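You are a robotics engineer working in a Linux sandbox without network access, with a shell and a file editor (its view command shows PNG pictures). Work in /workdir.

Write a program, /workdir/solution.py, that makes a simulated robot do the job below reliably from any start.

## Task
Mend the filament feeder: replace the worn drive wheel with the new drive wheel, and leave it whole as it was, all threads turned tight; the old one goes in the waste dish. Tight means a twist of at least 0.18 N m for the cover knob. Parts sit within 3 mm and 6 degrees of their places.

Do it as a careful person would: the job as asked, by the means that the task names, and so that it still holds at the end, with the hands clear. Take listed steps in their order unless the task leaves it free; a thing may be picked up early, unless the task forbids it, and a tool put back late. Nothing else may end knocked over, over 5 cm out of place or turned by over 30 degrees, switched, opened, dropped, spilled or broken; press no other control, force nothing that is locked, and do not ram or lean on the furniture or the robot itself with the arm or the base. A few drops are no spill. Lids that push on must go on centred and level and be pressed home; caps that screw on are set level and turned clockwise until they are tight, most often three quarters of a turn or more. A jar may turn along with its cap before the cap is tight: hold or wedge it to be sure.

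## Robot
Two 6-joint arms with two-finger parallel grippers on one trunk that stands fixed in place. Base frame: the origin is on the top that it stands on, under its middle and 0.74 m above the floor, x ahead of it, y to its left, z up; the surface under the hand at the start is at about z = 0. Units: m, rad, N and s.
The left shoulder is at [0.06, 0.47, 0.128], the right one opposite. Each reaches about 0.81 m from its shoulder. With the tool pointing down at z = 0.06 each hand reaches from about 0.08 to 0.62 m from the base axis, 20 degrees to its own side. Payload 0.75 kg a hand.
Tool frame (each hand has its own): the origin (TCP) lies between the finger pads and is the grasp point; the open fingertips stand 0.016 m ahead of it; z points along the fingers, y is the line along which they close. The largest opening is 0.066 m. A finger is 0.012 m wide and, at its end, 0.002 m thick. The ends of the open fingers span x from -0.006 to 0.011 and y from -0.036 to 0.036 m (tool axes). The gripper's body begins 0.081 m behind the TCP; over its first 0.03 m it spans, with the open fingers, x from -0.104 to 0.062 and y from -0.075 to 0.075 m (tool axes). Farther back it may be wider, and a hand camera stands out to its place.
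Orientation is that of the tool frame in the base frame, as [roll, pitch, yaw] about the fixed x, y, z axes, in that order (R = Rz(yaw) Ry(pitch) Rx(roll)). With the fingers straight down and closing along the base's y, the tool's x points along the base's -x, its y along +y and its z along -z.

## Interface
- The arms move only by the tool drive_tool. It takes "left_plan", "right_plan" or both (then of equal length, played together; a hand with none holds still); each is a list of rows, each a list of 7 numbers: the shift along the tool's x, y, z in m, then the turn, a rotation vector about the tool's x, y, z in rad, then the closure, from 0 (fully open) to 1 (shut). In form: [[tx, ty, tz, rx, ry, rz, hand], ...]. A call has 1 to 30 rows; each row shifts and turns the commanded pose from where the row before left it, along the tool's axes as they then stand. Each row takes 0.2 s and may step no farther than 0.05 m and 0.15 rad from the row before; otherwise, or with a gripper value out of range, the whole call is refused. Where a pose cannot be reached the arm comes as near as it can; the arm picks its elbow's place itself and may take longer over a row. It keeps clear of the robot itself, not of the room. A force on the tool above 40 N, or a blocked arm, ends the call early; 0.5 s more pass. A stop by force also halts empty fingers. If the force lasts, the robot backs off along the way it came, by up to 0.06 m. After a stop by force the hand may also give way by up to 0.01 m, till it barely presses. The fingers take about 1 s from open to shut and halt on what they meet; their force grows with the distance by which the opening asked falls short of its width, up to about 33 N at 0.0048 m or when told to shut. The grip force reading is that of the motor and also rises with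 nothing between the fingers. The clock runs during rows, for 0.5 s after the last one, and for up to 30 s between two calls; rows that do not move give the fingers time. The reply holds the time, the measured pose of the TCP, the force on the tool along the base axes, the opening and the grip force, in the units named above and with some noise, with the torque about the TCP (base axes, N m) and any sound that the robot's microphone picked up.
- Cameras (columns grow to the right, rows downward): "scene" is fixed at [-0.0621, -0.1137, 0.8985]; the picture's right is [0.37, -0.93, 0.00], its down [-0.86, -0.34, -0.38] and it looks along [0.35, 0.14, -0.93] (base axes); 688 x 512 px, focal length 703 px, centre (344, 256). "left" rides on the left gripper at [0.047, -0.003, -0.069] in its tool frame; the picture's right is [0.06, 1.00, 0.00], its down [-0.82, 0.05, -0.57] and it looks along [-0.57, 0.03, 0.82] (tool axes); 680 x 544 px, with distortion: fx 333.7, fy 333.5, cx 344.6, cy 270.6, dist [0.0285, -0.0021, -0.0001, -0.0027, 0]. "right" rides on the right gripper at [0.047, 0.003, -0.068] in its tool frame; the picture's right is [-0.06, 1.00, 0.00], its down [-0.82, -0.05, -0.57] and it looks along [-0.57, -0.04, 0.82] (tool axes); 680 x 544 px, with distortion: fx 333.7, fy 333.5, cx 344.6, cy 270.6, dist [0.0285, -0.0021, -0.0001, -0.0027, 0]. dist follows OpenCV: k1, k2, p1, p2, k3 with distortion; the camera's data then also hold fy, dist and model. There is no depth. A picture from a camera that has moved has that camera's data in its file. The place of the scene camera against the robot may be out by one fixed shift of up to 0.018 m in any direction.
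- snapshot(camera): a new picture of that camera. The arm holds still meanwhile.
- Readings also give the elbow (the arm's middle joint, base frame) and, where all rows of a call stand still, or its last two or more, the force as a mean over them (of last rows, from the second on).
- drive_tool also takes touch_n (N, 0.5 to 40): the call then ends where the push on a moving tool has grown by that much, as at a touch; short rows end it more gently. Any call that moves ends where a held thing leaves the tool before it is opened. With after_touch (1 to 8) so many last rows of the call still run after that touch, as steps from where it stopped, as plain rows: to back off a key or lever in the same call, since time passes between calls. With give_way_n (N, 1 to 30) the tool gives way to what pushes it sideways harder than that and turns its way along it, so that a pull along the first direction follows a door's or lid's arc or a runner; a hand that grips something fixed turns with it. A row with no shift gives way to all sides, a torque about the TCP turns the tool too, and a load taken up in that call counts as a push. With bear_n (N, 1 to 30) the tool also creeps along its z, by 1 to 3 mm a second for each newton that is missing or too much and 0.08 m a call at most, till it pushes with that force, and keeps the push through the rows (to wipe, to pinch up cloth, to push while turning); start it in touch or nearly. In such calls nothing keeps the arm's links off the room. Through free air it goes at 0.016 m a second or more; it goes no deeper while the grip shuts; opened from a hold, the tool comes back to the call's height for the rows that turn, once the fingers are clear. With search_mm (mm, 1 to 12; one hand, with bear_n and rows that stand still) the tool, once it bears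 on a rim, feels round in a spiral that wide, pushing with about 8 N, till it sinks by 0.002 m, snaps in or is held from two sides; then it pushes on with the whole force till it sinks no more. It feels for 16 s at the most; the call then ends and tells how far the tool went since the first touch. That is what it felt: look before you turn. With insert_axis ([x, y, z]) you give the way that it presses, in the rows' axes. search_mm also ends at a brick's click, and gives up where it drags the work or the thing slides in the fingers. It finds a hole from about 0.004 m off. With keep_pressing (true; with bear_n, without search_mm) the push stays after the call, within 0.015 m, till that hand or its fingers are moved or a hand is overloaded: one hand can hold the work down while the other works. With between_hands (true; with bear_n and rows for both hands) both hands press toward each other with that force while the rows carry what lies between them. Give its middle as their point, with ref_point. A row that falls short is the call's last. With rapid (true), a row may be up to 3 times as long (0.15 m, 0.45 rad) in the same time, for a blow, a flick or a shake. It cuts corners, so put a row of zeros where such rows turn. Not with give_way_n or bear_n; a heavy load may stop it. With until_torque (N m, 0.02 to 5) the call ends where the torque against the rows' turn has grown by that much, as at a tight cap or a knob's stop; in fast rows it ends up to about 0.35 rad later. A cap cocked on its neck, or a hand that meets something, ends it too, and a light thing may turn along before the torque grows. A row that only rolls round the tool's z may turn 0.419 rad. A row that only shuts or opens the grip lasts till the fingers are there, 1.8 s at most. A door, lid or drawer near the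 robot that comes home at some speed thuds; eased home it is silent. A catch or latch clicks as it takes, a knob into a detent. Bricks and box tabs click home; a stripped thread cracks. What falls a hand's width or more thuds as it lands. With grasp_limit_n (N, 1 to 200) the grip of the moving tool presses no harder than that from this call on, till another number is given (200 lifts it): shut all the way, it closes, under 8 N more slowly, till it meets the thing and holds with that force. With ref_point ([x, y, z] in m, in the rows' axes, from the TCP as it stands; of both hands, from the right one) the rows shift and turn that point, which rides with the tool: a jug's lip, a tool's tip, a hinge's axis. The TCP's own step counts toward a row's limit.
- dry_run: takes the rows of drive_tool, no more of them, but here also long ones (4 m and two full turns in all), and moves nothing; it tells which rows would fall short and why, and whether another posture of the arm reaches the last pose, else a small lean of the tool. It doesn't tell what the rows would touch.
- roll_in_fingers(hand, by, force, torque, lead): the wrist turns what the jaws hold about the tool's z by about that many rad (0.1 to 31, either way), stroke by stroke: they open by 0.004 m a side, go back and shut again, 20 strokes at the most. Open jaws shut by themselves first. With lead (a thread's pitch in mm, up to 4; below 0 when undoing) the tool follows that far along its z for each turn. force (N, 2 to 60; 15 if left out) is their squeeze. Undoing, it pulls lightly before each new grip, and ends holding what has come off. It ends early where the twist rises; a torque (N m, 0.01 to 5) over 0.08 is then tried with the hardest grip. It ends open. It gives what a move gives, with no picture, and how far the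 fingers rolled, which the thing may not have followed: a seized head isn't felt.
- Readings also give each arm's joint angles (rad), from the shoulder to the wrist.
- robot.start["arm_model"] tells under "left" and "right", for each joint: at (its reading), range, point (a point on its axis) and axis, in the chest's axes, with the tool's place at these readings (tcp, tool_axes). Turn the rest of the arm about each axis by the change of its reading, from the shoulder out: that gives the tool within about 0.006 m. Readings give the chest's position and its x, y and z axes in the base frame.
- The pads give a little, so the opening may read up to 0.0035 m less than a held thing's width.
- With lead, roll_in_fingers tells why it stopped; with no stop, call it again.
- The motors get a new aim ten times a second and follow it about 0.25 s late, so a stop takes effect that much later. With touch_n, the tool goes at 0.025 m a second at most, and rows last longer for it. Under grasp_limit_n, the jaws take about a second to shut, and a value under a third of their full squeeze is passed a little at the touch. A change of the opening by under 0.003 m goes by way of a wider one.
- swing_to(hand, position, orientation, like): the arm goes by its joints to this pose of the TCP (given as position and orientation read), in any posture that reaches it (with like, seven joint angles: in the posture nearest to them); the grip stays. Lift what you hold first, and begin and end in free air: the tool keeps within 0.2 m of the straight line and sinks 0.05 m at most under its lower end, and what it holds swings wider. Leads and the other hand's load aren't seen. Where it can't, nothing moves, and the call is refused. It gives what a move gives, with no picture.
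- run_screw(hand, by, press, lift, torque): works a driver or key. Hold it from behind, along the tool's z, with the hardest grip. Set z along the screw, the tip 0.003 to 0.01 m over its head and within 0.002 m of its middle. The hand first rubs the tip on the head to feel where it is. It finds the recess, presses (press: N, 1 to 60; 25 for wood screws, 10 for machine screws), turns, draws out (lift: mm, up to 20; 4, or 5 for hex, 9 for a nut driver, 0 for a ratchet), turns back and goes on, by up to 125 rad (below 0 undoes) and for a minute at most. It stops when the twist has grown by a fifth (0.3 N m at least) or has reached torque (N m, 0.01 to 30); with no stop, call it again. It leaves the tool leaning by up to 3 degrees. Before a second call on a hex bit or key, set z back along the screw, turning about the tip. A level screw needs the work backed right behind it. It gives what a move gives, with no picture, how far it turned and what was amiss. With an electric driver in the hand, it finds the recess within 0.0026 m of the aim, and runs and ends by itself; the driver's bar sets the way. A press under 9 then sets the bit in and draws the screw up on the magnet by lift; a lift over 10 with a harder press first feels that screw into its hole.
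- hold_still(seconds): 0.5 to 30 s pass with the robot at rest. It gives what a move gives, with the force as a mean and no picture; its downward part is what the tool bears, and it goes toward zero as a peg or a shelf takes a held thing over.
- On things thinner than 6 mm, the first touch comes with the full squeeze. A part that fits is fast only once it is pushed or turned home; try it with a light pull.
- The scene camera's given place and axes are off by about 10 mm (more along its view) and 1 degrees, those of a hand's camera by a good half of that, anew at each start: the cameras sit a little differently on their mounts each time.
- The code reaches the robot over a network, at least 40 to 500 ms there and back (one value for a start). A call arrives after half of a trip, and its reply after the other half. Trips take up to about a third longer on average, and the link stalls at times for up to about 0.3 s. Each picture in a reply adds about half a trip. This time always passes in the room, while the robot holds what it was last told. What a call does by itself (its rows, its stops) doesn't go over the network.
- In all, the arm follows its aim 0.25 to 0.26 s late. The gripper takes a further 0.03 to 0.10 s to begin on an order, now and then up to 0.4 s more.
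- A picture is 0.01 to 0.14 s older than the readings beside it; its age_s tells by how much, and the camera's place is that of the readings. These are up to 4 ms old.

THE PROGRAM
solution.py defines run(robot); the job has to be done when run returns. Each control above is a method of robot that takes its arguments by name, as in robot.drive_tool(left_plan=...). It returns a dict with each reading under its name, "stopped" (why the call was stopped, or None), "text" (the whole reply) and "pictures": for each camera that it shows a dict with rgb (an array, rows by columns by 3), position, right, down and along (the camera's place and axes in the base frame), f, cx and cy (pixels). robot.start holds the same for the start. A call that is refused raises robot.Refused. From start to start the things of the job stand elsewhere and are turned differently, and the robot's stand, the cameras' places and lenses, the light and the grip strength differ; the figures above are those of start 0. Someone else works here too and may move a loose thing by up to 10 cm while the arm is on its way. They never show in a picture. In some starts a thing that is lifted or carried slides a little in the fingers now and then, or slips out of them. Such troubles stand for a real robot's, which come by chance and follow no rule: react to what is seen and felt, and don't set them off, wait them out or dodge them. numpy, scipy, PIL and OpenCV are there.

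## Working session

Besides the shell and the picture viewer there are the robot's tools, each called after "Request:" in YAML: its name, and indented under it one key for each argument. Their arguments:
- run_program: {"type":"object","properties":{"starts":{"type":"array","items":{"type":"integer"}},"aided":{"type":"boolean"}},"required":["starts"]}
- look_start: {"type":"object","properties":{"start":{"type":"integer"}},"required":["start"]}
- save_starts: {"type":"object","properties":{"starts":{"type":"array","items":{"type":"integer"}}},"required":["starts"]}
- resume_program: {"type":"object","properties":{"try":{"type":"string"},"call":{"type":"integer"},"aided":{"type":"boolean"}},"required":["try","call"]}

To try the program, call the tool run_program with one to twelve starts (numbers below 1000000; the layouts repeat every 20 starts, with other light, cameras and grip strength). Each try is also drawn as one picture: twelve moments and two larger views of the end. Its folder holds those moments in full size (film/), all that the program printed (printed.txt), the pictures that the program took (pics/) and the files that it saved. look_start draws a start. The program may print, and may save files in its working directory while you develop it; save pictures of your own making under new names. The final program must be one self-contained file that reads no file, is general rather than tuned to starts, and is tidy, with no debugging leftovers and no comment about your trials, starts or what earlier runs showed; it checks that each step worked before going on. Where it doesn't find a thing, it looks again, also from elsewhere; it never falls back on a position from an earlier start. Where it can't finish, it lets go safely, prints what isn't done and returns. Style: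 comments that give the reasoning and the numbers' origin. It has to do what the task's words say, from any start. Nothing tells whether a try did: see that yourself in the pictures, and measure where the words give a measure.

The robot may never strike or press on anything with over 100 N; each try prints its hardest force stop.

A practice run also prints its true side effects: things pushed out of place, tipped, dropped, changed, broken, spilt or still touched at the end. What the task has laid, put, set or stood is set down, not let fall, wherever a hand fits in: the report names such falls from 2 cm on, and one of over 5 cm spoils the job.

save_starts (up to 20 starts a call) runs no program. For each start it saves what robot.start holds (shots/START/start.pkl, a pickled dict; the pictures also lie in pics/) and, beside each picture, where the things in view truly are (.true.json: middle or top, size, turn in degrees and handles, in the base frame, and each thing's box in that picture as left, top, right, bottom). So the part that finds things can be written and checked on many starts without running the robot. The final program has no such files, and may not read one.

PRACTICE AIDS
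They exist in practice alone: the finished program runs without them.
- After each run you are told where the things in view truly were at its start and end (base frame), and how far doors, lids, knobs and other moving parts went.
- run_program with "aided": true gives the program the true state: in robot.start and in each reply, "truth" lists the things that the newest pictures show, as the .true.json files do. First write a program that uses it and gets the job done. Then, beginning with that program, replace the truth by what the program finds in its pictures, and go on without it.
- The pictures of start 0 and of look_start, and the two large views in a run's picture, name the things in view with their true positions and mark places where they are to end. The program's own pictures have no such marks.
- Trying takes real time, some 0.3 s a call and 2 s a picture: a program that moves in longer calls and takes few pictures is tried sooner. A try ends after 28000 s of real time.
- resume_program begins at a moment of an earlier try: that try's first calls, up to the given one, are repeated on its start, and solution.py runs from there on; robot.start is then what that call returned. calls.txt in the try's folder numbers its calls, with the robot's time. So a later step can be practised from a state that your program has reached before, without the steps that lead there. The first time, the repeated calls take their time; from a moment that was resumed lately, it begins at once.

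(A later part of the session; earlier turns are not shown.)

Request:
run_program:
  starts: [860,861,862,864,866,868,870,871,873,875,877,879]
  aided: true

```text
start 860: the program ran to its end; ended at 836 s after 396 calls; force stops 0; side effects: none; picture: runs/059_start860/film.png
truly, at the start (base frame, m): filament feeder middle [0.204, 0.061, 0.05], turned 53.0 degrees; new drive wheel middle [0.347, 0.132, 0.008], turned 132.0 degrees; feeder cover middle [0.205, 0.06, 0.082], turned 53.0 degrees; cover knob middle [0.22, 0.048, 0.092], turned 53.0 degrees; worn drive wheel middle [0.204, 0.061, 0.068], turned 53.0 degrees; waste top [0.293, -0.105, 0.004], turned 18.0 degrees; waste dish middle [0.293, -0.105, 0.011], turned 18.0 degrees; spares dish middle [0.24, 0.253, 0.007], turned 99.0 degrees
truly, at the end (base frame, m): filament feeder middle [0.204, 0.06, 0.05], turned 53.0 degrees; new drive wheel middle [0.347, 0.132, 0.008], turned 132.0 degrees; feeder cover middle [0.204, 0.058, 0.093], turned -165.0 degrees; cover knob middle [0.113, 0.174, 0.007], turned 161.0 degrees; worn drive wheel middle [0.204, 0.06, 0.068], turned 51.0 degrees; waste top [0.293, -0.105, 0.004], turned 18.0 degrees; spares dish middle [0.24, 0.253, 0.007], turned 99.0 degrees; waste dish middle [0.293, -0.105, 0.011], turned 18.0 degrees
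[163] RIG held ([0.205, 0.06, 0.112], 53.0, 0) face_down False
[166] RIG drop 0.012
[167] RIG at yaw -146.0
[200] Trouble: the cover was not found.
[241] Trouble: the cover was not found.
[283] Trouble: the cover was not found.
[320] Trouble: the cover was not found.
[357] Trouble: the cover was not found.
[395] Giving up: the cover was not found.
[396] Not done: the worn wheel is not in the waste dish; the new wheel is not on its seat; the cover is not on its seat; the knob is not on its seat; the knob has not been tightened.

start 861: the program ran to its end; ended at 695 s after 481 calls; force stops 0; side effects: none; picture: runs/059_start861/film.png
truly, at the start (base frame, m): filament feeder middle [0.211, -0.014, 0.05], turned 120.0 degrees; new drive wheel middle [0.227, 0.134, 0.008], turned 85.0 degrees; feeder cover middle [0.212, -0.013, 0.082], turned 120.0 degrees; cover knob middle [0.228, -0.004, 0.092], turned 120.0 degrees; worn drive wheel middle [0.211, -0.014, 0.068], turned 120.0 degrees; waste top [0.269, -0.185, 0.004], turned 72.0 degrees; waste dish middle [0.269, -0.185, 0.011], turned 72.0 degrees; spares dish middle [0.325, 0.2, 0.007], turned 67.0 degrees
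truly, at the end (base frame, m): filament feeder middle [0.211, -0.014, 0.05], turned 120.0 degrees; new drive wheel middle [0.227, 0.134, 0.008], turned 85.0 degrees; feeder cover middle [0.361, -0.067, 0.004], turned 73.0 degrees; cover knob middle [0.149, -0.146, 0.007], turned 159.0 degrees; worn drive wheel middle [0.212, -0.014, 0.068], turned 120.0 degrees; waste top [0.268, -0.189, 0.004], turned 73.0 degrees; spares dish middle [0.325, 0.2, 0.007], turned 67.0 degrees; waste dish middle [0.268, -0.189, 0.011], turned 73.0 degrees
[158] RIG held ([0.213, -0.012, 0.112], 120.0, 0) face_down False
[161] RIG drop 0.039
[162] RIG at yaw 44.0
[165] RIG found on the table turned 176.0 moved 79.0 lean 6.0 face_down True ([0.297, -0.081, 0.004], 41.0, 180)
[175] RIG held ([0.3, -0.084, 0.004], 42.0, 180) face_down True
[247] RIG held ([0.357, -0.069, 0.004], -42.0, 0) face_down False
[250] RIG base 0.171 -56.0 [ 0.21 -0.39  0.05]
[251] RIG at yaw 83.0
[254] RIG found on the table turned 0.0 moved 2.0 lean 0.0 face_down False ([0.207, -0.385, 0.004], 84.0, 0)
[261] RIG grip cover span 0.169 [ 0. 30.] dry runs 7
[271] RIG held ([0.207, -0.385, 0.004], 84.0, 0) face_down False
[298] RIG held ([0.358, -0.066, 0.004], -58.0, 0) face_down False
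[298] RIG forced turn
[317] Trouble: a place is beyond the right arm's reach.
[329] RIG held ([0.366, -0.069, 0.004], 75.0, 0) face_down True
[348] Trouble: a place is beyond the right arm's reach.
[354] Trouble: the cover is not where it was.
[367] RIG held ([0.386, -0.009, 0.004], 88.0, 0) face_down True
[386] Trouble: a place is beyond the right arm's reach.
[398] RIG held ([0.361, -0.067, 0.004], 75.0, 0) face_down True
[418] Trouble: a place is beyond the right arm's reach.
[430] RIG held ([0.363, -0.067, 0.004], 74.0, 0) face_down True
[449] Trouble: a place is beyond the right arm's reach.
[461] RIG held ([0.362, -0.066, 0.004], 75.0, 0) face_down True
[480] Giving up: a place is beyond the right arm's reach.
[481] Not done: the worn wheel is not in the waste dish; the new wheel is not on its seat; the cover is not on its seat; the knob is not on its seat; the knob has not been tightened.

start 862: the program ran to its end; ended at 568 s after 396 calls; force stops 1, the hardest at 40 N; side effects: fd cover is still touched; picture: runs/059_start862/film.png
truly, at the start (base frame, m): filament feeder middle [0.209, -0.031, 0.05], turned 59.0 degrees; new drive wheel middle [0.064, 0.184, 0.008], turned 18.0 degrees; feeder cover middle [0.21, -0.031, 0.082], turned 59.0 degrees; cover knob middle [0.226, -0.042, 0.092], turned 59.0 degrees; worn drive wheel middle [0.209, -0.031, 0.068], turned 59.0 degrees; waste top [0.192, -0.23, 0.004], turned 87.0 degrees; waste dish middle [0.192, -0.23, 0.011], turned 87.0 degrees; spares dish middle [0.213, 0.242, 0.007], turned 97.0 degrees
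truly, at the end (base frame, m): filament feeder middle [0.21, -0.031, 0.05], turned 59.0 degrees; new drive wheel middle [0.064, 0.184, 0.008], turned 18.0 degrees; feeder cover middle [0.348, -0.016, 0.004], turned 18.0 degrees; cover knob middle [0.302, -0.152, 0.007], turned 158.0 degrees; worn drive wheel middle [0.21, -0.031, 0.068], turned 59.0 degrees; waste top [0.192, -0.23, 0.004], turned 87.0 degrees; waste dish middle [0.192, -0.23, 0.011], turned 87.0 degrees; spares dish middle [0.212, 0.238, 0.007], turned 99.0 degrees
[166] RIG held ([0.211, -0.03, 0.111], 59.0, 0) face_down False
[169] RIG drop 0.012
[170] RIG at yaw 75.0
[172] RIG found on the table turned -10.0 moved 85.0 lean 0.0 face_down False ([0.275, 0.048, 0.004], 66.0, 0)
[185] RIG held ([0.276, 0.047, 0.004], 66.0, 0) face_down False
[213] RIG held ([0.281, 0.097, 0.004], 11.0, 0) face_down False
[216] RIG base 0.166 -59.0 [0.15 0.33 0.05]
[217] RIG at yaw -176.0
[220] RIG found on the table turned -1.0 moved 4.0 lean 0.0 face_down False ([0.161, 0.335, 0.004], -177.0, 0)
[230] RIG grip cover span 0.168 [  0. -30.] dry runs 10
[239] Trouble: the left arm stopped: stopped in row 2 (left hand): the force on the tool passed its limit at 40 N (the readings are from after the stop); the commanded pose is now the measured one.
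[252] RIG grip cover span 0.168 [  0. -30.] dry runs 10
[262] RIG held ([0.161, 0.332, 0.004], -177.0, 0) face_down False
[291] RIG held ([0.28, 0.1, 0.004], -156.0, 0) face_down False
[291] RIG forced turn
[363] RIG held ([0.273, 0.089, 0.004], -136.0, 180) face_down False
[366] RIG drop 0.034
[367] RIG at yaw 106.0
[370] RIG found on the table turned -17.0 moved 64.0 lean 10.0 face_down False ([0.29, 0.019, 0.013], -90.0, 169)
[380] RIG held ([0.289, 0.019, 0.013], -90.0, 169) face_down False
[383] RIG drop 0.038
[384] RIG at yaw 21.0
[386] RIG found on the table turned -4.0 moved 97.0 lean 0.0 face_down False ([0.348, -0.016, 0.004], 18.0, 0)
[396] RIG held ([0.348, -0.016, 0.004], 18.0, 0) face_down False

start 864: the program ran to its end; ended at 1504 s after 663 calls; force stops 0; side effects: none; picture: runs/059_start864/film.png
truly, at the start (base frame, m): filament feeder middle [0.148, 0.016, 0.05], turned 72.0 degrees; new drive wheel middle [0.15, -0.103, 0.008], turned 180.0 degrees; feeder cover middle [0.149, 0.015, 0.082], turned 72.0 degrees; cover knob middle [0.167, 0.009, 0.092], turned 72.0 degrees; worn drive wheel middle [0.148, 0.016, 0.068], turned 72.0 degrees; waste top [0.199, -0.28, 0.004], turned 56.0 degrees; waste dish middle [0.199, -0.28, 0.011], turned 56.0 degrees; spares dish middle [0.144, 0.183, 0.007], turned 62.0 degrees
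truly, at the end (base frame, m): filament feeder middle [0.149, 0.015, 0.05], turned 71.0 degrees; new drive wheel middle [0.15, -0.103, 0.008], turned 180.0 degrees; feeder cover middle [0.169, 0.008, 0.074], turned 165.0 degrees; cover knob middle [0.251, 0.138, 0.007], turned -120.0 degrees; waste top [0.199, -0.28, 0.004], turned 56.0 degrees; waste dish middle [0.199, -0.28, 0.011], turned 56.0 degrees; spares dish middle [0.144, 0.183, 0.007], turned 62.0 degrees
[171] RIG held ([0.15, 0.014, 0.112], 72.0, 0) face_down False
[174] RIG drop 0.063
[175] RIG at yaw 92.0
[177] RIG found on the table turned -28.0 moved 77.0 lean 19.0 face_down False ([0.191, 0.134, 0.012], -118.0, 161)
[187] RIG held ([0.191, 0.134, 0.012], -118.0, 161) face_down False
[190] RIG base 0.172 -6.0 [0.13 0.32 0.02]
[191] RIG at yaw 120.0
[194] RIG found on the table turned -1.0 moved 2.0 lean 0.0 face_down False ([0.137, 0.313, 0.004], -63.0, 180)
[195] RIG grip cover span 0.173 [180.   0.] dry runs 1
[205] RIG held ([0.138, 0.313, 0.004], -63.0, 180) face_down False
[205] RIG forced turn
[273] RIG held ([0.298, 0.201, 0.004], 81.0, 0) face_down False
[276] RIG drop 0.027
[277] RIG at yaw 144.0
[280] RIG found on the table turned 140.0 moved 87.0 lean 0.0 face_down True ([0.247, 0.061, 0.004], 103.0, 180)
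[290] RIG held ([0.247, 0.061, 0.004], 103.0, 180) face_down True
[362] RIG held ([0.304, 0.216, 0.004], 79.0, 0) face_down False
[365] RIG drop 0.011
[366] RIG at yaw -168.0
[415] Trouble: the cover was not found.
[465] Trouble: the cover was not found.
[515] Trouble: the cover was not found.
[559] Trouble: the cover was not found.
[616] Trouble: the cover was not found.
[662] Giving up: the cover was not found.
[663] Not done: the worn wheel is not in the waste dish; the new wheel is not on its seat; the cover is not on its seat; the knob is not on its seat; the knob has not been tightened.

start 866: the program ran to its end; ended at 1090 s after 821 calls; force stops 5, the hardest at 59 N; side effects: fd cover is still touched; picture: runs/059_start866/film.png
truly, at the start (base frame, m): filament feeder middle [0.356, -0.095, 0.05], turned 88.0 degrees; new drive wheel middle [0.234, 0.176, 0.008], turned 68.0 degrees; feeder cover middle [0.357, -0.095, 0.082], turned 88.0 degrees; cover knob middle [0.376, -0.096, 0.092], turned 88.0 degrees; worn drive wheel middle [0.356, -0.095, 0.068], turned 88.0 degrees; waste top [0.308, -0.247, 0.004], turned 54.0 degrees; spares dish middle [0.356, 0.165, 0.007], turned 109.0 degrees; waste dish middle [0.308, -0.247, 0.011], turned 54.0 degrees
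truly, at the end (base frame, m): filament feeder middle [0.357, -0.095, 0.05], turned 88.0 degrees; new drive wheel middle [0.234, 0.176, 0.008], turned 68.0 degrees; feeder cover middle [0.257, -0.114, 0.004], turned -159.0 degrees; cover knob middle [0.21, -0.141, 0.007], turned -110.0 degrees; waste dish middle [0.311, -0.25, 0.011], turned 62.0 degrees; spares dish middle [0.356, 0.165, 0.007], turned 109.0 degrees
 False
[171] RIG drop 0.057
[172] RIG at yaw 63.0
[174] RIG found on the table turned -129.0 moved 52.0 lean 0.0 face_down True ([0.27, -0.132, 0.004], 116.0, 180)
[184] RIG held ([0.27, -0.132, 0.004], 116.0, 180) face_down True
[259] RIG held ([0.174, -0.038, 0.004], -157.0, 180) face_down True
[332] RIG held ([0.228, -0.011, 0.004], 17.0, 0) face_down False
[335] RIG base 0.163 1.0 [ 0.1  -0.31  0.02]
[336] RIG at yaw 75.0
[339] RIG found on the table turned 0.0 moved 2.0 lean 0.0 face_down False ([0.094, -0.295, 0.004], 77.0, 0)
[340] RIG grip cover span 0.17 [0. 0.] dry runs 1
[350] RIG held ([0.094, -0.295, 0.004], 77.0, 0) face_down False
[350] RIG forced turn
[422] RIG held ([0.173, -0.039, 0.004], 22.0, 0) face_down True
[488] RIG held ([0.248, -0.004, 0.004], 22.0, 0) face_down False
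[491] RIG drop 0.046
[492] RIG at yaw 39.0
[495] RIG found on the table turned 104.0 moved 73.0 lean 0.0 face_down True ([0.388, -0.196, 0.004], -36.0, 180)
[504] Trouble: the right arm stopped: stopped in row 2 (right hand): the force on the tool passed its limit at 59 N (the readings are from after the stop); the commanded pose is now the measured one.
[516] Trouble: the right arm stopped: stopped in row 2 (right hand): the force on the tool passed its limit at 56 N (the readings are from after the stop); the commanded pose is now the measured one.
[528] Trouble: the right arm stopped: stopped in row 2 (right hand): the force on the tool passed its limit at 46 N (the readings are from after the stop); the commanded pose is now the measured one.
[540] Trouble: the right arm stopped: stopped in row 2 (right hand): the force on the tool passed its limit at 47 N (the readings are from after the stop); the commanded pose is now the measured one.
[554] Trouble: the right arm stopped: stopped in row 2 (right hand): the force on the tool passed its limit at 56 N (the readings are from after the stop); the commanded pose is now the measured one.
[567] Trouble: the fingers missed the cover.
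[582] RIG held ([0.399, -0.181, 0.004], -4.0, 180) face_down True
[654] RIG held ([0.176, -0.035, 0.004], -158.0, 180) face_down True
[729] RIG held ([0.173, -0.037, 0.004], -159.0, 180) face_down True
[802] RIG held ([0.233, -0.012, 0.004], 11.0, 0) face_down False
[805] RIG drop 0.032
[806] RIG at yaw 15.0
[811] RIG found on the table turned 4.0 moved 77.0 lean 0.0 face_down False ([0.257, -0.113, 0.004], -159.0, 180)
[821] RIG held ([0.257, -0.114, 0.004], -159.0, 180) face_down False

start 868: the program ran to its end; ended at 644 s after 430 calls; force stops 0; side effects: fd cover is still touched; picture: runs/059_start868/film.png
truly, at the start (base frame, m): filament feeder middle [0.145, 0.0, 0.05], turned -55.0 degrees; new drive wheel middle [0.079, -0.213, 0.008], turned -143.0 degrees; feeder cover middle [0.144, 0.0, 0.082], turned -55.0 degrees; cover knob middle [0.128, -0.012, 0.092], turned -55.0 degrees; worn drive wheel middle [0.145, 0.0, 0.068], turned -55.0 degrees; waste top [0.141, 0.213, 0.004], turned -89.0 degrees; waste dish middle [0.141, 0.213, 0.011], turned -89.0 degrees; spares dish middle [0.212, -0.3, 0.007], turned -83.0 degrees
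truly, at the end (base frame, m): filament feeder middle [0.144, 0.0, 0.05], turned -53.0 degrees; new drive wheel middle [0.079, -0.213, 0.008], turned -143.0 degrees; feeder cover middle [0.202, -0.145, 0.004], turned -104.0 degrees; cover knob middle [0.231, 0.116, 0.007], turned 34.0 degrees; worn drive wheel middle [0.144, 0.0, 0.068], turned -53.0 degrees; waste top [0.147, 0.183, 0.004], turned -83.0 degrees; spares dish middle [0.212, -0.3, 0.007], turned -83.0 degrees; cloth tray middle [0.388, 0.675, 0.013], turned -90.0 degrees; green wiping cloth middle [0.106, 0.682, 0.023], its own corners [[0.067, 0.787, 0.002], [0.071, 0.699, 0.001], [0.171, 0.603, 0.001], [0.078, 0.728, 0.024]], 18% lying open; waste dish middle [0.147, 0.183, 0.011], turned -83.0 degrees
[242] RIG held ([0.144, 0.0, 0.111], -53.0, 0) face_down False
[245] RIG drop 0.026
[246] RIG at yaw -142.0
[250] RIG found on the table turned -19.0 moved 117.0 lean 0.0 face_down False ([0.285, 0.033, 0.004], 20.0, 180)
[260] RIG held ([0.286, 0.032, 0.004], 19.0, 180) face_down False
[263] RIG base 0.174 -35.0 [0.11 0.3  0.02]
[264] RIG at yaw -39.0
[267] RIG found on the table turned 2.0 moved 3.0 lean 0.0 face_down False ([0.115, 0.304, 0.004], 144.0, 180)
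[270] RIG grip cover span 0.18 [180.   0.] dry runs 3
[280] RIG held ([0.115, 0.304, 0.004], 144.0, 180) face_down False
[280] RIG forced turn
[348] RIG held ([0.304, 0.205, 0.004], 80.0, 0) face_down False
[352] RIG drop 0.044
[353] RIG at yaw -162.0
[356] RIG found on the table turned 30.0 moved 66.0 lean 0.0 face_down False ([0.221, 0.056, 0.004], 45.0, 180)
[371] RIG held ([0.222, 0.055, 0.004], 45.0, 180) face_down False
[401] RIG held ([0.293, 0.201, 0.004], 62.0, 180) face_down False
[404] RIG drop 0.036
[405] RIG at yaw -44.0
[420] RIG found on the table turned -56.0 moved 117.0 lean 0.0 face_down False ([0.207, -0.147, 0.004], -103.0, 0)
[430] RIG held ([0.202, -0.145, 0.004], -104.0, 0) face_down False

start 870: the program ran to its end; ended at 653 s after 450 calls; force stops 0; side effects: fd cover is still touched; picture: runs/059_start870/film.png
truly, at the start (base frame, m): filament feeder middle [0.233, -0.06, 0.05], turned 49.0 degrees; new drive wheel middle [0.254, 0.157, 0.014], turned -22.0 degrees; feeder cover middle [0.233, -0.061, 0.082], turned 49.0 degrees; cover knob middle [0.248, -0.074, 0.092], turned 49.0 degrees; worn drive wheel middle [0.233, -0.06, 0.068], turned 49.0 degrees; waste top [0.252, -0.237, 0.004], turned 82.0 degrees; waste dish middle [0.252, -0.237, 0.011], turned 82.0 degrees; spares dish middle [0.226, 0.142, 0.007], turned 106.0 degrees
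truly, at the end (base frame, m): filament feeder middle [0.239, -0.062, 0.05], turned 52.0 degrees; new drive wheel middle [0.254, 0.157, 0.014], turned -22.0 degrees; feeder cover middle [0.367, -0.119, 0.004], turned 131.0 degrees; cover knob middle [0.125, -0.158, 0.007], turned -93.0 degrees; worn drive wheel middle [0.239, -0.062, 0.068], turned 52.0 degrees; waste top [0.252, -0.237, 0.004], turned 82.0 degrees; waste dish middle [0.252, -0.237, 0.011], turned 82.0 degrees; spares dish middle [0.226, 0.142, 0.007], turned 106.0 degrees
[181] RIG held ([0.24, -0.063, 0.112], 52.0, 0) face_down False
[184] RIG drop 0.065
[185] RIG at yaw 87.0
[188] RIG found on the table turned -29.0 moved 21.0 lean 16.0 face_down False ([0.28, -0.115, 0.012], 56.0, 17)
[198] RIG held ([0.28, -0.115, 0.012], 56.0, 17) face_down False
[201] RIG base 0.162 -45.0 [ 0.16 -0.34  0.04]
[202] RIG at yaw 98.0
[205] RIG found on the table turned -1.0 moved 2.0 lean 0.0 face_down False ([0.158, -0.337, 0.004], 95.0, 0)
[208] RIG grip cover span 0.164 [180.   0.] dry runs 3
[218] RIG held ([0.158, -0.337, 0.004], 95.0, 0) face_down False
[218] RIG forced turn
[289] RIG held ([0.373, -0.131, 0.004], 129.0, 180) face_down False
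[292] RIG drop 0.029
[293] RIG at yaw 113.0
[295] RIG found on the table turned -8.0 moved 110.0 lean 0.0 face_down False ([0.168, 0.037, 0.004], 104.0, 0)
[305] RIG held ([0.169, 0.038, 0.004], 104.0, 0) face_down False
[308] RIG drop 0.028
[309] RIG at yaw 20.0
[312] RIG found on the table turned 177.0 moved 80.0 lean 0.0 face_down True ([0.262, 0.047, 0.004], 15.0, 180)
[321] Trouble: the cover is not where it was.
[335] RIG held ([0.262, 0.05, 0.004], 14.0, 180) face_down True
[361] Trouble: the cover is not where it was.
[380] RIG held ([0.129, -0.062, 0.004], -115.0, 180) face_down True
[450] RIG held ([0.367, -0.119, 0.004], 131.0, 0) face_down False

start 871: the program ran to its end; ended at 628 s after 377 calls; force stops 0; side effects: none; picture: runs/059_start871/film.png
truly, at the start (base frame, m): filament feeder middle [0.326, 0.031, 0.05], turned -50.0 degrees; new drive wheel middle [0.29, -0.163, 0.008], turned 20.0 degrees; feeder cover middle [0.325, 0.03, 0.082], turned -50.0 degrees; cover knob middle [0.31, 0.018, 0.092], turned -50.0 degrees; worn drive wheel middle [0.326, 0.031, 0.068], turned -50.0 degrees; waste top [0.13, 0.172, 0.004], turned -78.0 degrees; waste dish middle [0.13, 0.172, 0.011], turned -78.0 degrees; spares dish middle [0.174, -0.294, 0.007], turned -112.0 degrees
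truly, at the end (base frame, m): filament feeder middle [0.322, 0.03, 0.05], turned -53.0 degrees; new drive wheel middle [0.29, -0.163, 0.008], turned 20.0 degrees; feeder cover middle [0.198, -0.053, 0.004], turned 132.0 degrees; cover knob middle [0.238, 0.158, 0.007], turned -18.0 degrees; worn drive wheel middle [0.322, 0.029, 0.068], turned -52.0 degrees; waste top [0.13, 0.172, 0.004], turned -78.0 degrees; spares dish middle [0.174, -0.294, 0.007], turned -112.0 degrees; waste dish middle [0.13, 0.172, 0.011], turned -78.0 degrees
[169] RIG held ([0.32, 0.028, 0.113], -53.0, 0) face_down False
[172] RIG drop 0.019
[173] RIG at yaw 31.0
[176] RIG found on the table turned 7.0 moved 85.0 lean 0.0 face_down False ([0.4, 0.104, 0.004], -143.0, 180)
[186] RIG held ([0.4, 0.104, 0.004], -143.0, 180) face_down False
[189] RIG base 0.173 39.0 [0.15 0.32 0.02]
[190] RIG at yaw 81.0
[193] RIG found on the table turned 1.0 moved 8.0 lean 0.0 face_down False ([0.141, 0.312, 0.004], -99.0, 180)
[194] RIG grip cover span 0.179 [0. 0.] dry runs 1
[204] RIG held ([0.14, 0.312, 0.004], -99.0, 180) face_down False
[204] RIG forced turn
[223] Trouble: a place is beyond the left arm's reach.
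[235] RIG held ([0.198, -0.055, 0.004], 131.0, 180) face_down True
[254] Trouble: a place is beyond the left arm's reach.
[266] RIG held ([0.198, -0.054, 0.004], 132.0, 180) face_down True
[284] Trouble: a place is beyond the left arm's reach.
[296] RIG held ([0.199, -0.053, 0.004], 132.0, 180) face_down True
[315] Trouble: a place is beyond the left arm's reach.
[327] RIG held ([0.198, -0.053, 0.004], 131.0, 180) face_down True
[345] Trouble: a place is beyond the left arm's reach.
[357] RIG held ([0.199, -0.052, 0.004], 132.0, 180) face_down True
[376] Giving up: a place is beyond the left arm's reach.
[377] Not done: the worn wheel is not in the waste dish; the new wheel is not on its seat; the cover is not on its seat; the knob is not on its seat; the knob has not been tightened.

start 873: the program ran to its end; ended at 1338 s after 691 calls; force stops 0; side effects: none; picture: runs/059_start873/film.png
truly, at the start (base frame, m): filament feeder middle [0.36, -0.088, 0.05], turned 72.0 degrees; new drive wheel middle [0.128, 0.223, 0.008], turned 152.0 degrees; feeder cover middle [0.361, -0.088, 0.082], turned 72.0 degrees; cover knob middle [0.379, -0.094, 0.092], turned 72.0 degrees; worn drive wheel middle [0.36, -0.088, 0.068], turned 72.0 degrees; waste top [0.247, -0.253, 0.004], turned 68.0 degrees; spares dish middle [0.276, 0.187, 0.007], turned 73.0 degrees; waste dish middle [0.247, -0.253, 0.011], turned 68.0 degrees
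truly, at the end (base frame, m): filament feeder middle [0.362, -0.091, 0.05], turned 71.0 degrees; new drive wheel middle [0.128, 0.223, 0.008], turned 152.0 degrees; feeder cover middle [0.317, -0.087, 0.038], turned 161.0 degrees; cover knob middle [0.206, -0.134, 0.007], turned -96.0 degrees; worn drive wheel middle [0.362, -0.09, 0.068], turned 71.0 degrees; waste top [0.247, -0.253, 0.004], turned 68.0 degrees; waste dish middle [0.247, -0.253, 0.011], turned 68.0 degrees; spares dish middle [0.276, 0.187, 0.007], turned 73.0 degrees
[181] RIG held ([0.362, -0.092, 0.109], 70.0, 0) face_down False
[184] RIG drop 0.014
[185] RIG at yaw 67.0
[187] RIG found on the table turned -7.0 moved 66.0 lean 14.0 face_down False ([0.43, -0.039, 0.014], 58.0, 15)
[197] RIG held ([0.43, -0.039, 0.014], 58.0, 14) face_down False
[207] Trouble: the cover is not where it was.
[214] Trouble: the cover is not where it was.
[227] RIG held ([0.441, -0.222, 0.004], 101.0, 0) face_down False
[230] RIG base 0.171 -57.0 [ 0.21 -0.4   0.05]
[231] RIG at yaw 82.0
[234] RIG found on the table turned -0.0 moved 7.0 lean 0.0 face_down False ([0.218, -0.396, 0.004], 80.0, 0)
[241] RIG grip cover span 0.178 [ 0. 30.] dry runs 7
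[251] RIG held ([0.219, -0.396, 0.004], 81.0, 0) face_down False
[281] RIG held ([0.394, -0.251, 0.004], -26.0, 0) face_down False
[281] RIG forced turn
[354] RIG held ([0.398, -0.264, 0.004], -98.0, 180) face_down False
[357] RIG drop 0.027
[358] RIG at yaw 53.0
[360] RIG found on the table turned -179.0 moved 106.0 lean 0.0 face_down True ([0.252, -0.042, 0.004], -128.0, 0)
[370] RIG held ([0.253, -0.043, 0.004], -127.0, 0) face_down True
[443] RIG held ([0.392, -0.244, 0.004], 97.0, 180) face_down False
[446] RIG drop 0.02
[447] RIG at yaw 6.0
[488] Trouble: the cover was not found.
[528] Trouble: the cover was not found.
[570] Trouble: the cover was not found.
[611] Trouble: the cover was not found.
[650] Trouble: the cover was not found.
[690] Giving up: the cover was not found.
[691] Not done: the worn wheel is not in the waste dish; the new wheel is not on its seat; the cover is not on its seat; the knob is not on its seat; the knob has not been tightened.

start 875: the program ran to its end; ended at 629 s after 366 calls; force stops 1, the hardest at 56 N; side effects: fd cover is still touched; fd base is still touched; picture: runs/059_start875/film.png
truly, at the start (base frame, m): filament feeder middle [0.251, -0.042, 0.05], turned 101.0 degrees; new drive wheel middle [0.356, -0.071, 0.008], turned 40.0 degrees; feeder cover middle [0.252, -0.042, 0.082], turned 101.0 degrees; cover knob middle [0.271, -0.038, 0.092], turned 101.0 degrees; waste top [0.294, -0.251, 0.004], turned 82.0 degrees; spares dish middle [0.332, 0.169, 0.007], turned 103.0 degrees; waste dish middle [0.294, -0.251, 0.011], turned 82.0 degrees
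truly, at the end (base frame, m): filament feeder middle [0.253, -0.042, 0.05], turned 102.0 degrees; new drive wheel middle [0.356, -0.071, 0.008], turned 40.0 degrees; feeder cover middle [0.19, -0.031, 0.013], turned -77.0 degrees; worn drive wheel middle [0.253, -0.042, 0.068], turned 102.0 degrees; waste top [0.294, -0.251, 0.004], turned 82.0 degrees; waste dish middle [0.294, -0.251, 0.011], turned 82.0 degrees; spares dish middle [0.332, 0.169, 0.007], turned 103.0 degrees
[165] RIG held ([0.254, -0.044, 0.111], 102.0, 0) face_down False
[168] RIG drop 0.023
[169] RIG at yaw 34.0
[172] RIG found on the table turned 62.0 moved 119.0 lean 0.0 face_down False ([0.137, -0.037, 0.004], 98.0, 0)
[182] RIG held ([0.137, -0.037, 0.004], 98.0, 0) face_down False
[185] RIG base 0.159 -46.0 [ 0.19 -0.38  0.07]
[186] RIG at yaw 81.0
[189] RIG found on the table turned 9.0 moved 4.0 lean 0.0 face_down False ([0.19, -0.38, 0.004], 92.0, 0)
[199] RIG grip cover span 0.16 [180. -30.] dry runs 10
[209] RIG held ([0.191, -0.38, 0.004], 91.0, 0) face_down False
[231] RIG grip cover span 0.249 [0. 0.] dry runs 1
[241] RIG held ([0.165, -0.25, 0.004], 170.0, 0) face_down False
[241] RIG forced turn
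[295] Trouble: the right arm stopped: stopped in row 2 (right hand): the force on the tool passed its limit at 56 N (the readings are from after the stop); the commanded pose is now the measured one.
[298] RIG held ([0.173, -0.248, 0.004], -160.0, 180) face_down False
[313] Trouble: the cover is not where it was.
[326] RIG held ([0.177, -0.25, 0.004], -167.0, 180) face_down False
[329] RIG drop 0.016
[330] RIG at yaw 19.0
[332] RIG found on the table turned -8.0 moved 80.0 lean 18.0 face_down False ([0.299, 0.043, 0.012], -167.0, 162)
[346] RIG held ([0.299, 0.043, 0.012], -167.0, 162) face_down False
[349] RIG drop 0.049
[350] RIG at yaw 74.0
[353] RIG found on the table turned 26.0 moved 30.0 lean 20.0 face_down False ([0.187, -0.031, 0.012], -78.0, 161)
[366] RIG held ([0.19, -0.031, 0.013], -77.0, 160) face_down False

start 877: the program ran to its end; ended at 998 s after 632 calls; force stops 1, the hardest at 61 N; side effects: fd cover is still touched; picture: runs/059_start877/film.png
truly, at the start (base frame, m): filament feeder middle [0.136, -0.071, 0.05], turned 72.0 degrees; new drive wheel middle [0.137, 0.093, 0.008], turned 44.0 degrees; feeder cover middle [0.137, -0.072, 0.082], turned 72.0 degrees; cover knob middle [0.155, -0.078, 0.092], turned 72.0 degrees; worn drive wheel middle [0.136, -0.071, 0.068], turned 72.0 degrees; waste top [0.258, -0.227, 0.004], turned 103.0 degrees; waste dish middle [0.258, -0.227, 0.011], turned 103.0 degrees; spares dish middle [0.259, 0.185, 0.007], turned 118.0 degrees
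truly, at the end (base frame, m): filament feeder middle [0.14, -0.073, 0.05], turned 72.0 degrees; new drive wheel middle [0.137, 0.093, 0.008], turned 44.0 degrees; feeder cover middle [0.112, -0.198, 0.004], turned 35.0 degrees; cover knob middle [0.284, -0.099, 0.007], turned -137.0 degrees; worn drive wheel middle [0.14, -0.073, 0.068], turned 72.0 degrees; waste top [0.261, -0.233, 0.004], turned 100.0 degrees; waste dish middle [0.261, -0.233, 0.011], turned 100.0 degrees; spares dish middle [0.259, 0.185, 0.007], turned 118.0 degrees
[173] RIG held ([0.142, -0.071, 0.112], 71.0, 0) face_down False
[178] RIG drop 0.043
[179] RIG at yaw -38.0
[183] RIG found on the table turned -136.0 moved 71.0 lean 0.0 face_down True ([0.188, 0.029, 0.004], 6.0, 180)
[195] RIG held ([0.188, 0.029, 0.004], 6.0, 180) face_down True
[273] RIG held ([0.104, -0.203, 0.004], -151.0, 0) face_down False
[276] RIG base 0.17 -6.0 [ 0.21 -0.39  0.02]
[277] RIG at yaw 34.0
[280] RIG found on the table turned 2.0 moved 2.0 lean 0.0 face_down False ([0.215, -0.385, 0.004], 36.0, 0)
[281] RIG grip cover span 0.177 [0. 0.] dry runs 1
[291] RIG held ([0.215, -0.384, 0.004], 36.0, 0) face_down False
[291] RIG forced turn
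[365] RIG held ([0.101, -0.187, 0.004], -152.0, 180) face_down False
[393] RIG held ([0.107, -0.209, 0.004], -165.0, 180) face_down False
[396] RIG drop 0.053
[397] RIG at yaw 21.0
[401] RIG found on the table turned 94.0 moved 105.0 lean 0.0 face_down True ([0.203, 0.076, 0.004], 115.0, 0)
[414] RIG held ([0.204, 0.077, 0.004], 115.0, 0) face_down True
[443] RIG held ([0.268, -0.004, 0.004], 171.0, 0) face_down True
[495] Trouble: the right arm stopped: stopped in row 3 (right hand): the force on the tool passed its limit at 61 N (the readings are from after the stop); the commanded pose is now the measured one.
[498] RIG held ([0.217, -0.109, 0.118], -104.0, 44) face_down False
[530] RIG held ([0.092, -0.201, 0.004], -8.0, 0) face_down False
[533] RIG drop 0.057
[534] RIG at yaw 81.0
[548] RIG found on the table turned -105.0 moved 151.0 lean 22.0 face_down True ([0.282, -0.127, 0.014], -23.0, 23)
[558] RIG held ([0.286, -0.123, 0.014], -22.0, 23) face_down True
[632] RIG held ([0.112, -0.198, 0.004], 35.0, 180) face_down False

start 879: the program ran to its end; ended at 878 s after 443 calls; force stops 0; side effects: fd cover on the floor; picture: runs/059_start879/film.png
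truly, at the start (base frame, m): filament feeder middle [0.367, -0.028, 0.05], turned 122.0 degrees; new drive wheel middle [0.289, 0.228, 0.014], turned -78.0 degrees; feeder cover middle [0.368, -0.028, 0.082], turned 122.0 degrees; cover knob middle [0.385, -0.017, 0.092], turned 122.0 degrees; worn drive wheel middle [0.367, -0.028, 0.068], turned 122.0 degrees; waste top [0.3, -0.206, 0.004], turned 82.0 degrees; waste dish middle [0.3, -0.206, 0.011], turned 82.0 degrees; spares dish middle [0.3, 0.188, 0.007], turned 64.0 degrees
truly, at the end (base frame, m): filament feeder middle [0.367, -0.028, 0.05], turned 123.0 degrees; new drive wheel middle [0.289, 0.228, 0.014], turned -78.0 degrees; cover knob middle [0.204, -0.143, 0.007], turned -158.0 degrees; worn drive wheel middle [0.368, -0.028, 0.068], turned 123.0 degrees; waste top [0.3, -0.206, 0.004], turned 82.0 degrees; waste dish middle [0.3, -0.206, 0.011], turned 82.0 degrees; spares dish middle [0.3, 0.188, 0.007], turned 64.0 degrees
[193] RIG held ([0.368, -0.028, 0.113], 123.0, 0) face_down False
[196] RIG drop 0.047
[197] RIG at yaw 37.0
[235] Trouble: the cover was not found.
[275] Trouble: the cover was not found.
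[316] Trouble: the cover was not found.
[359] Trouble: the cover was not found.
[402] Trouble: the cover was not found.
[442] Giving up: the cover was not found.
[443] Not done: the worn wheel is not in the waste dish; the new wheel is not on its seat; the cover is not on its seat; the knob is not on its seat; the knob has not been tightened.
```

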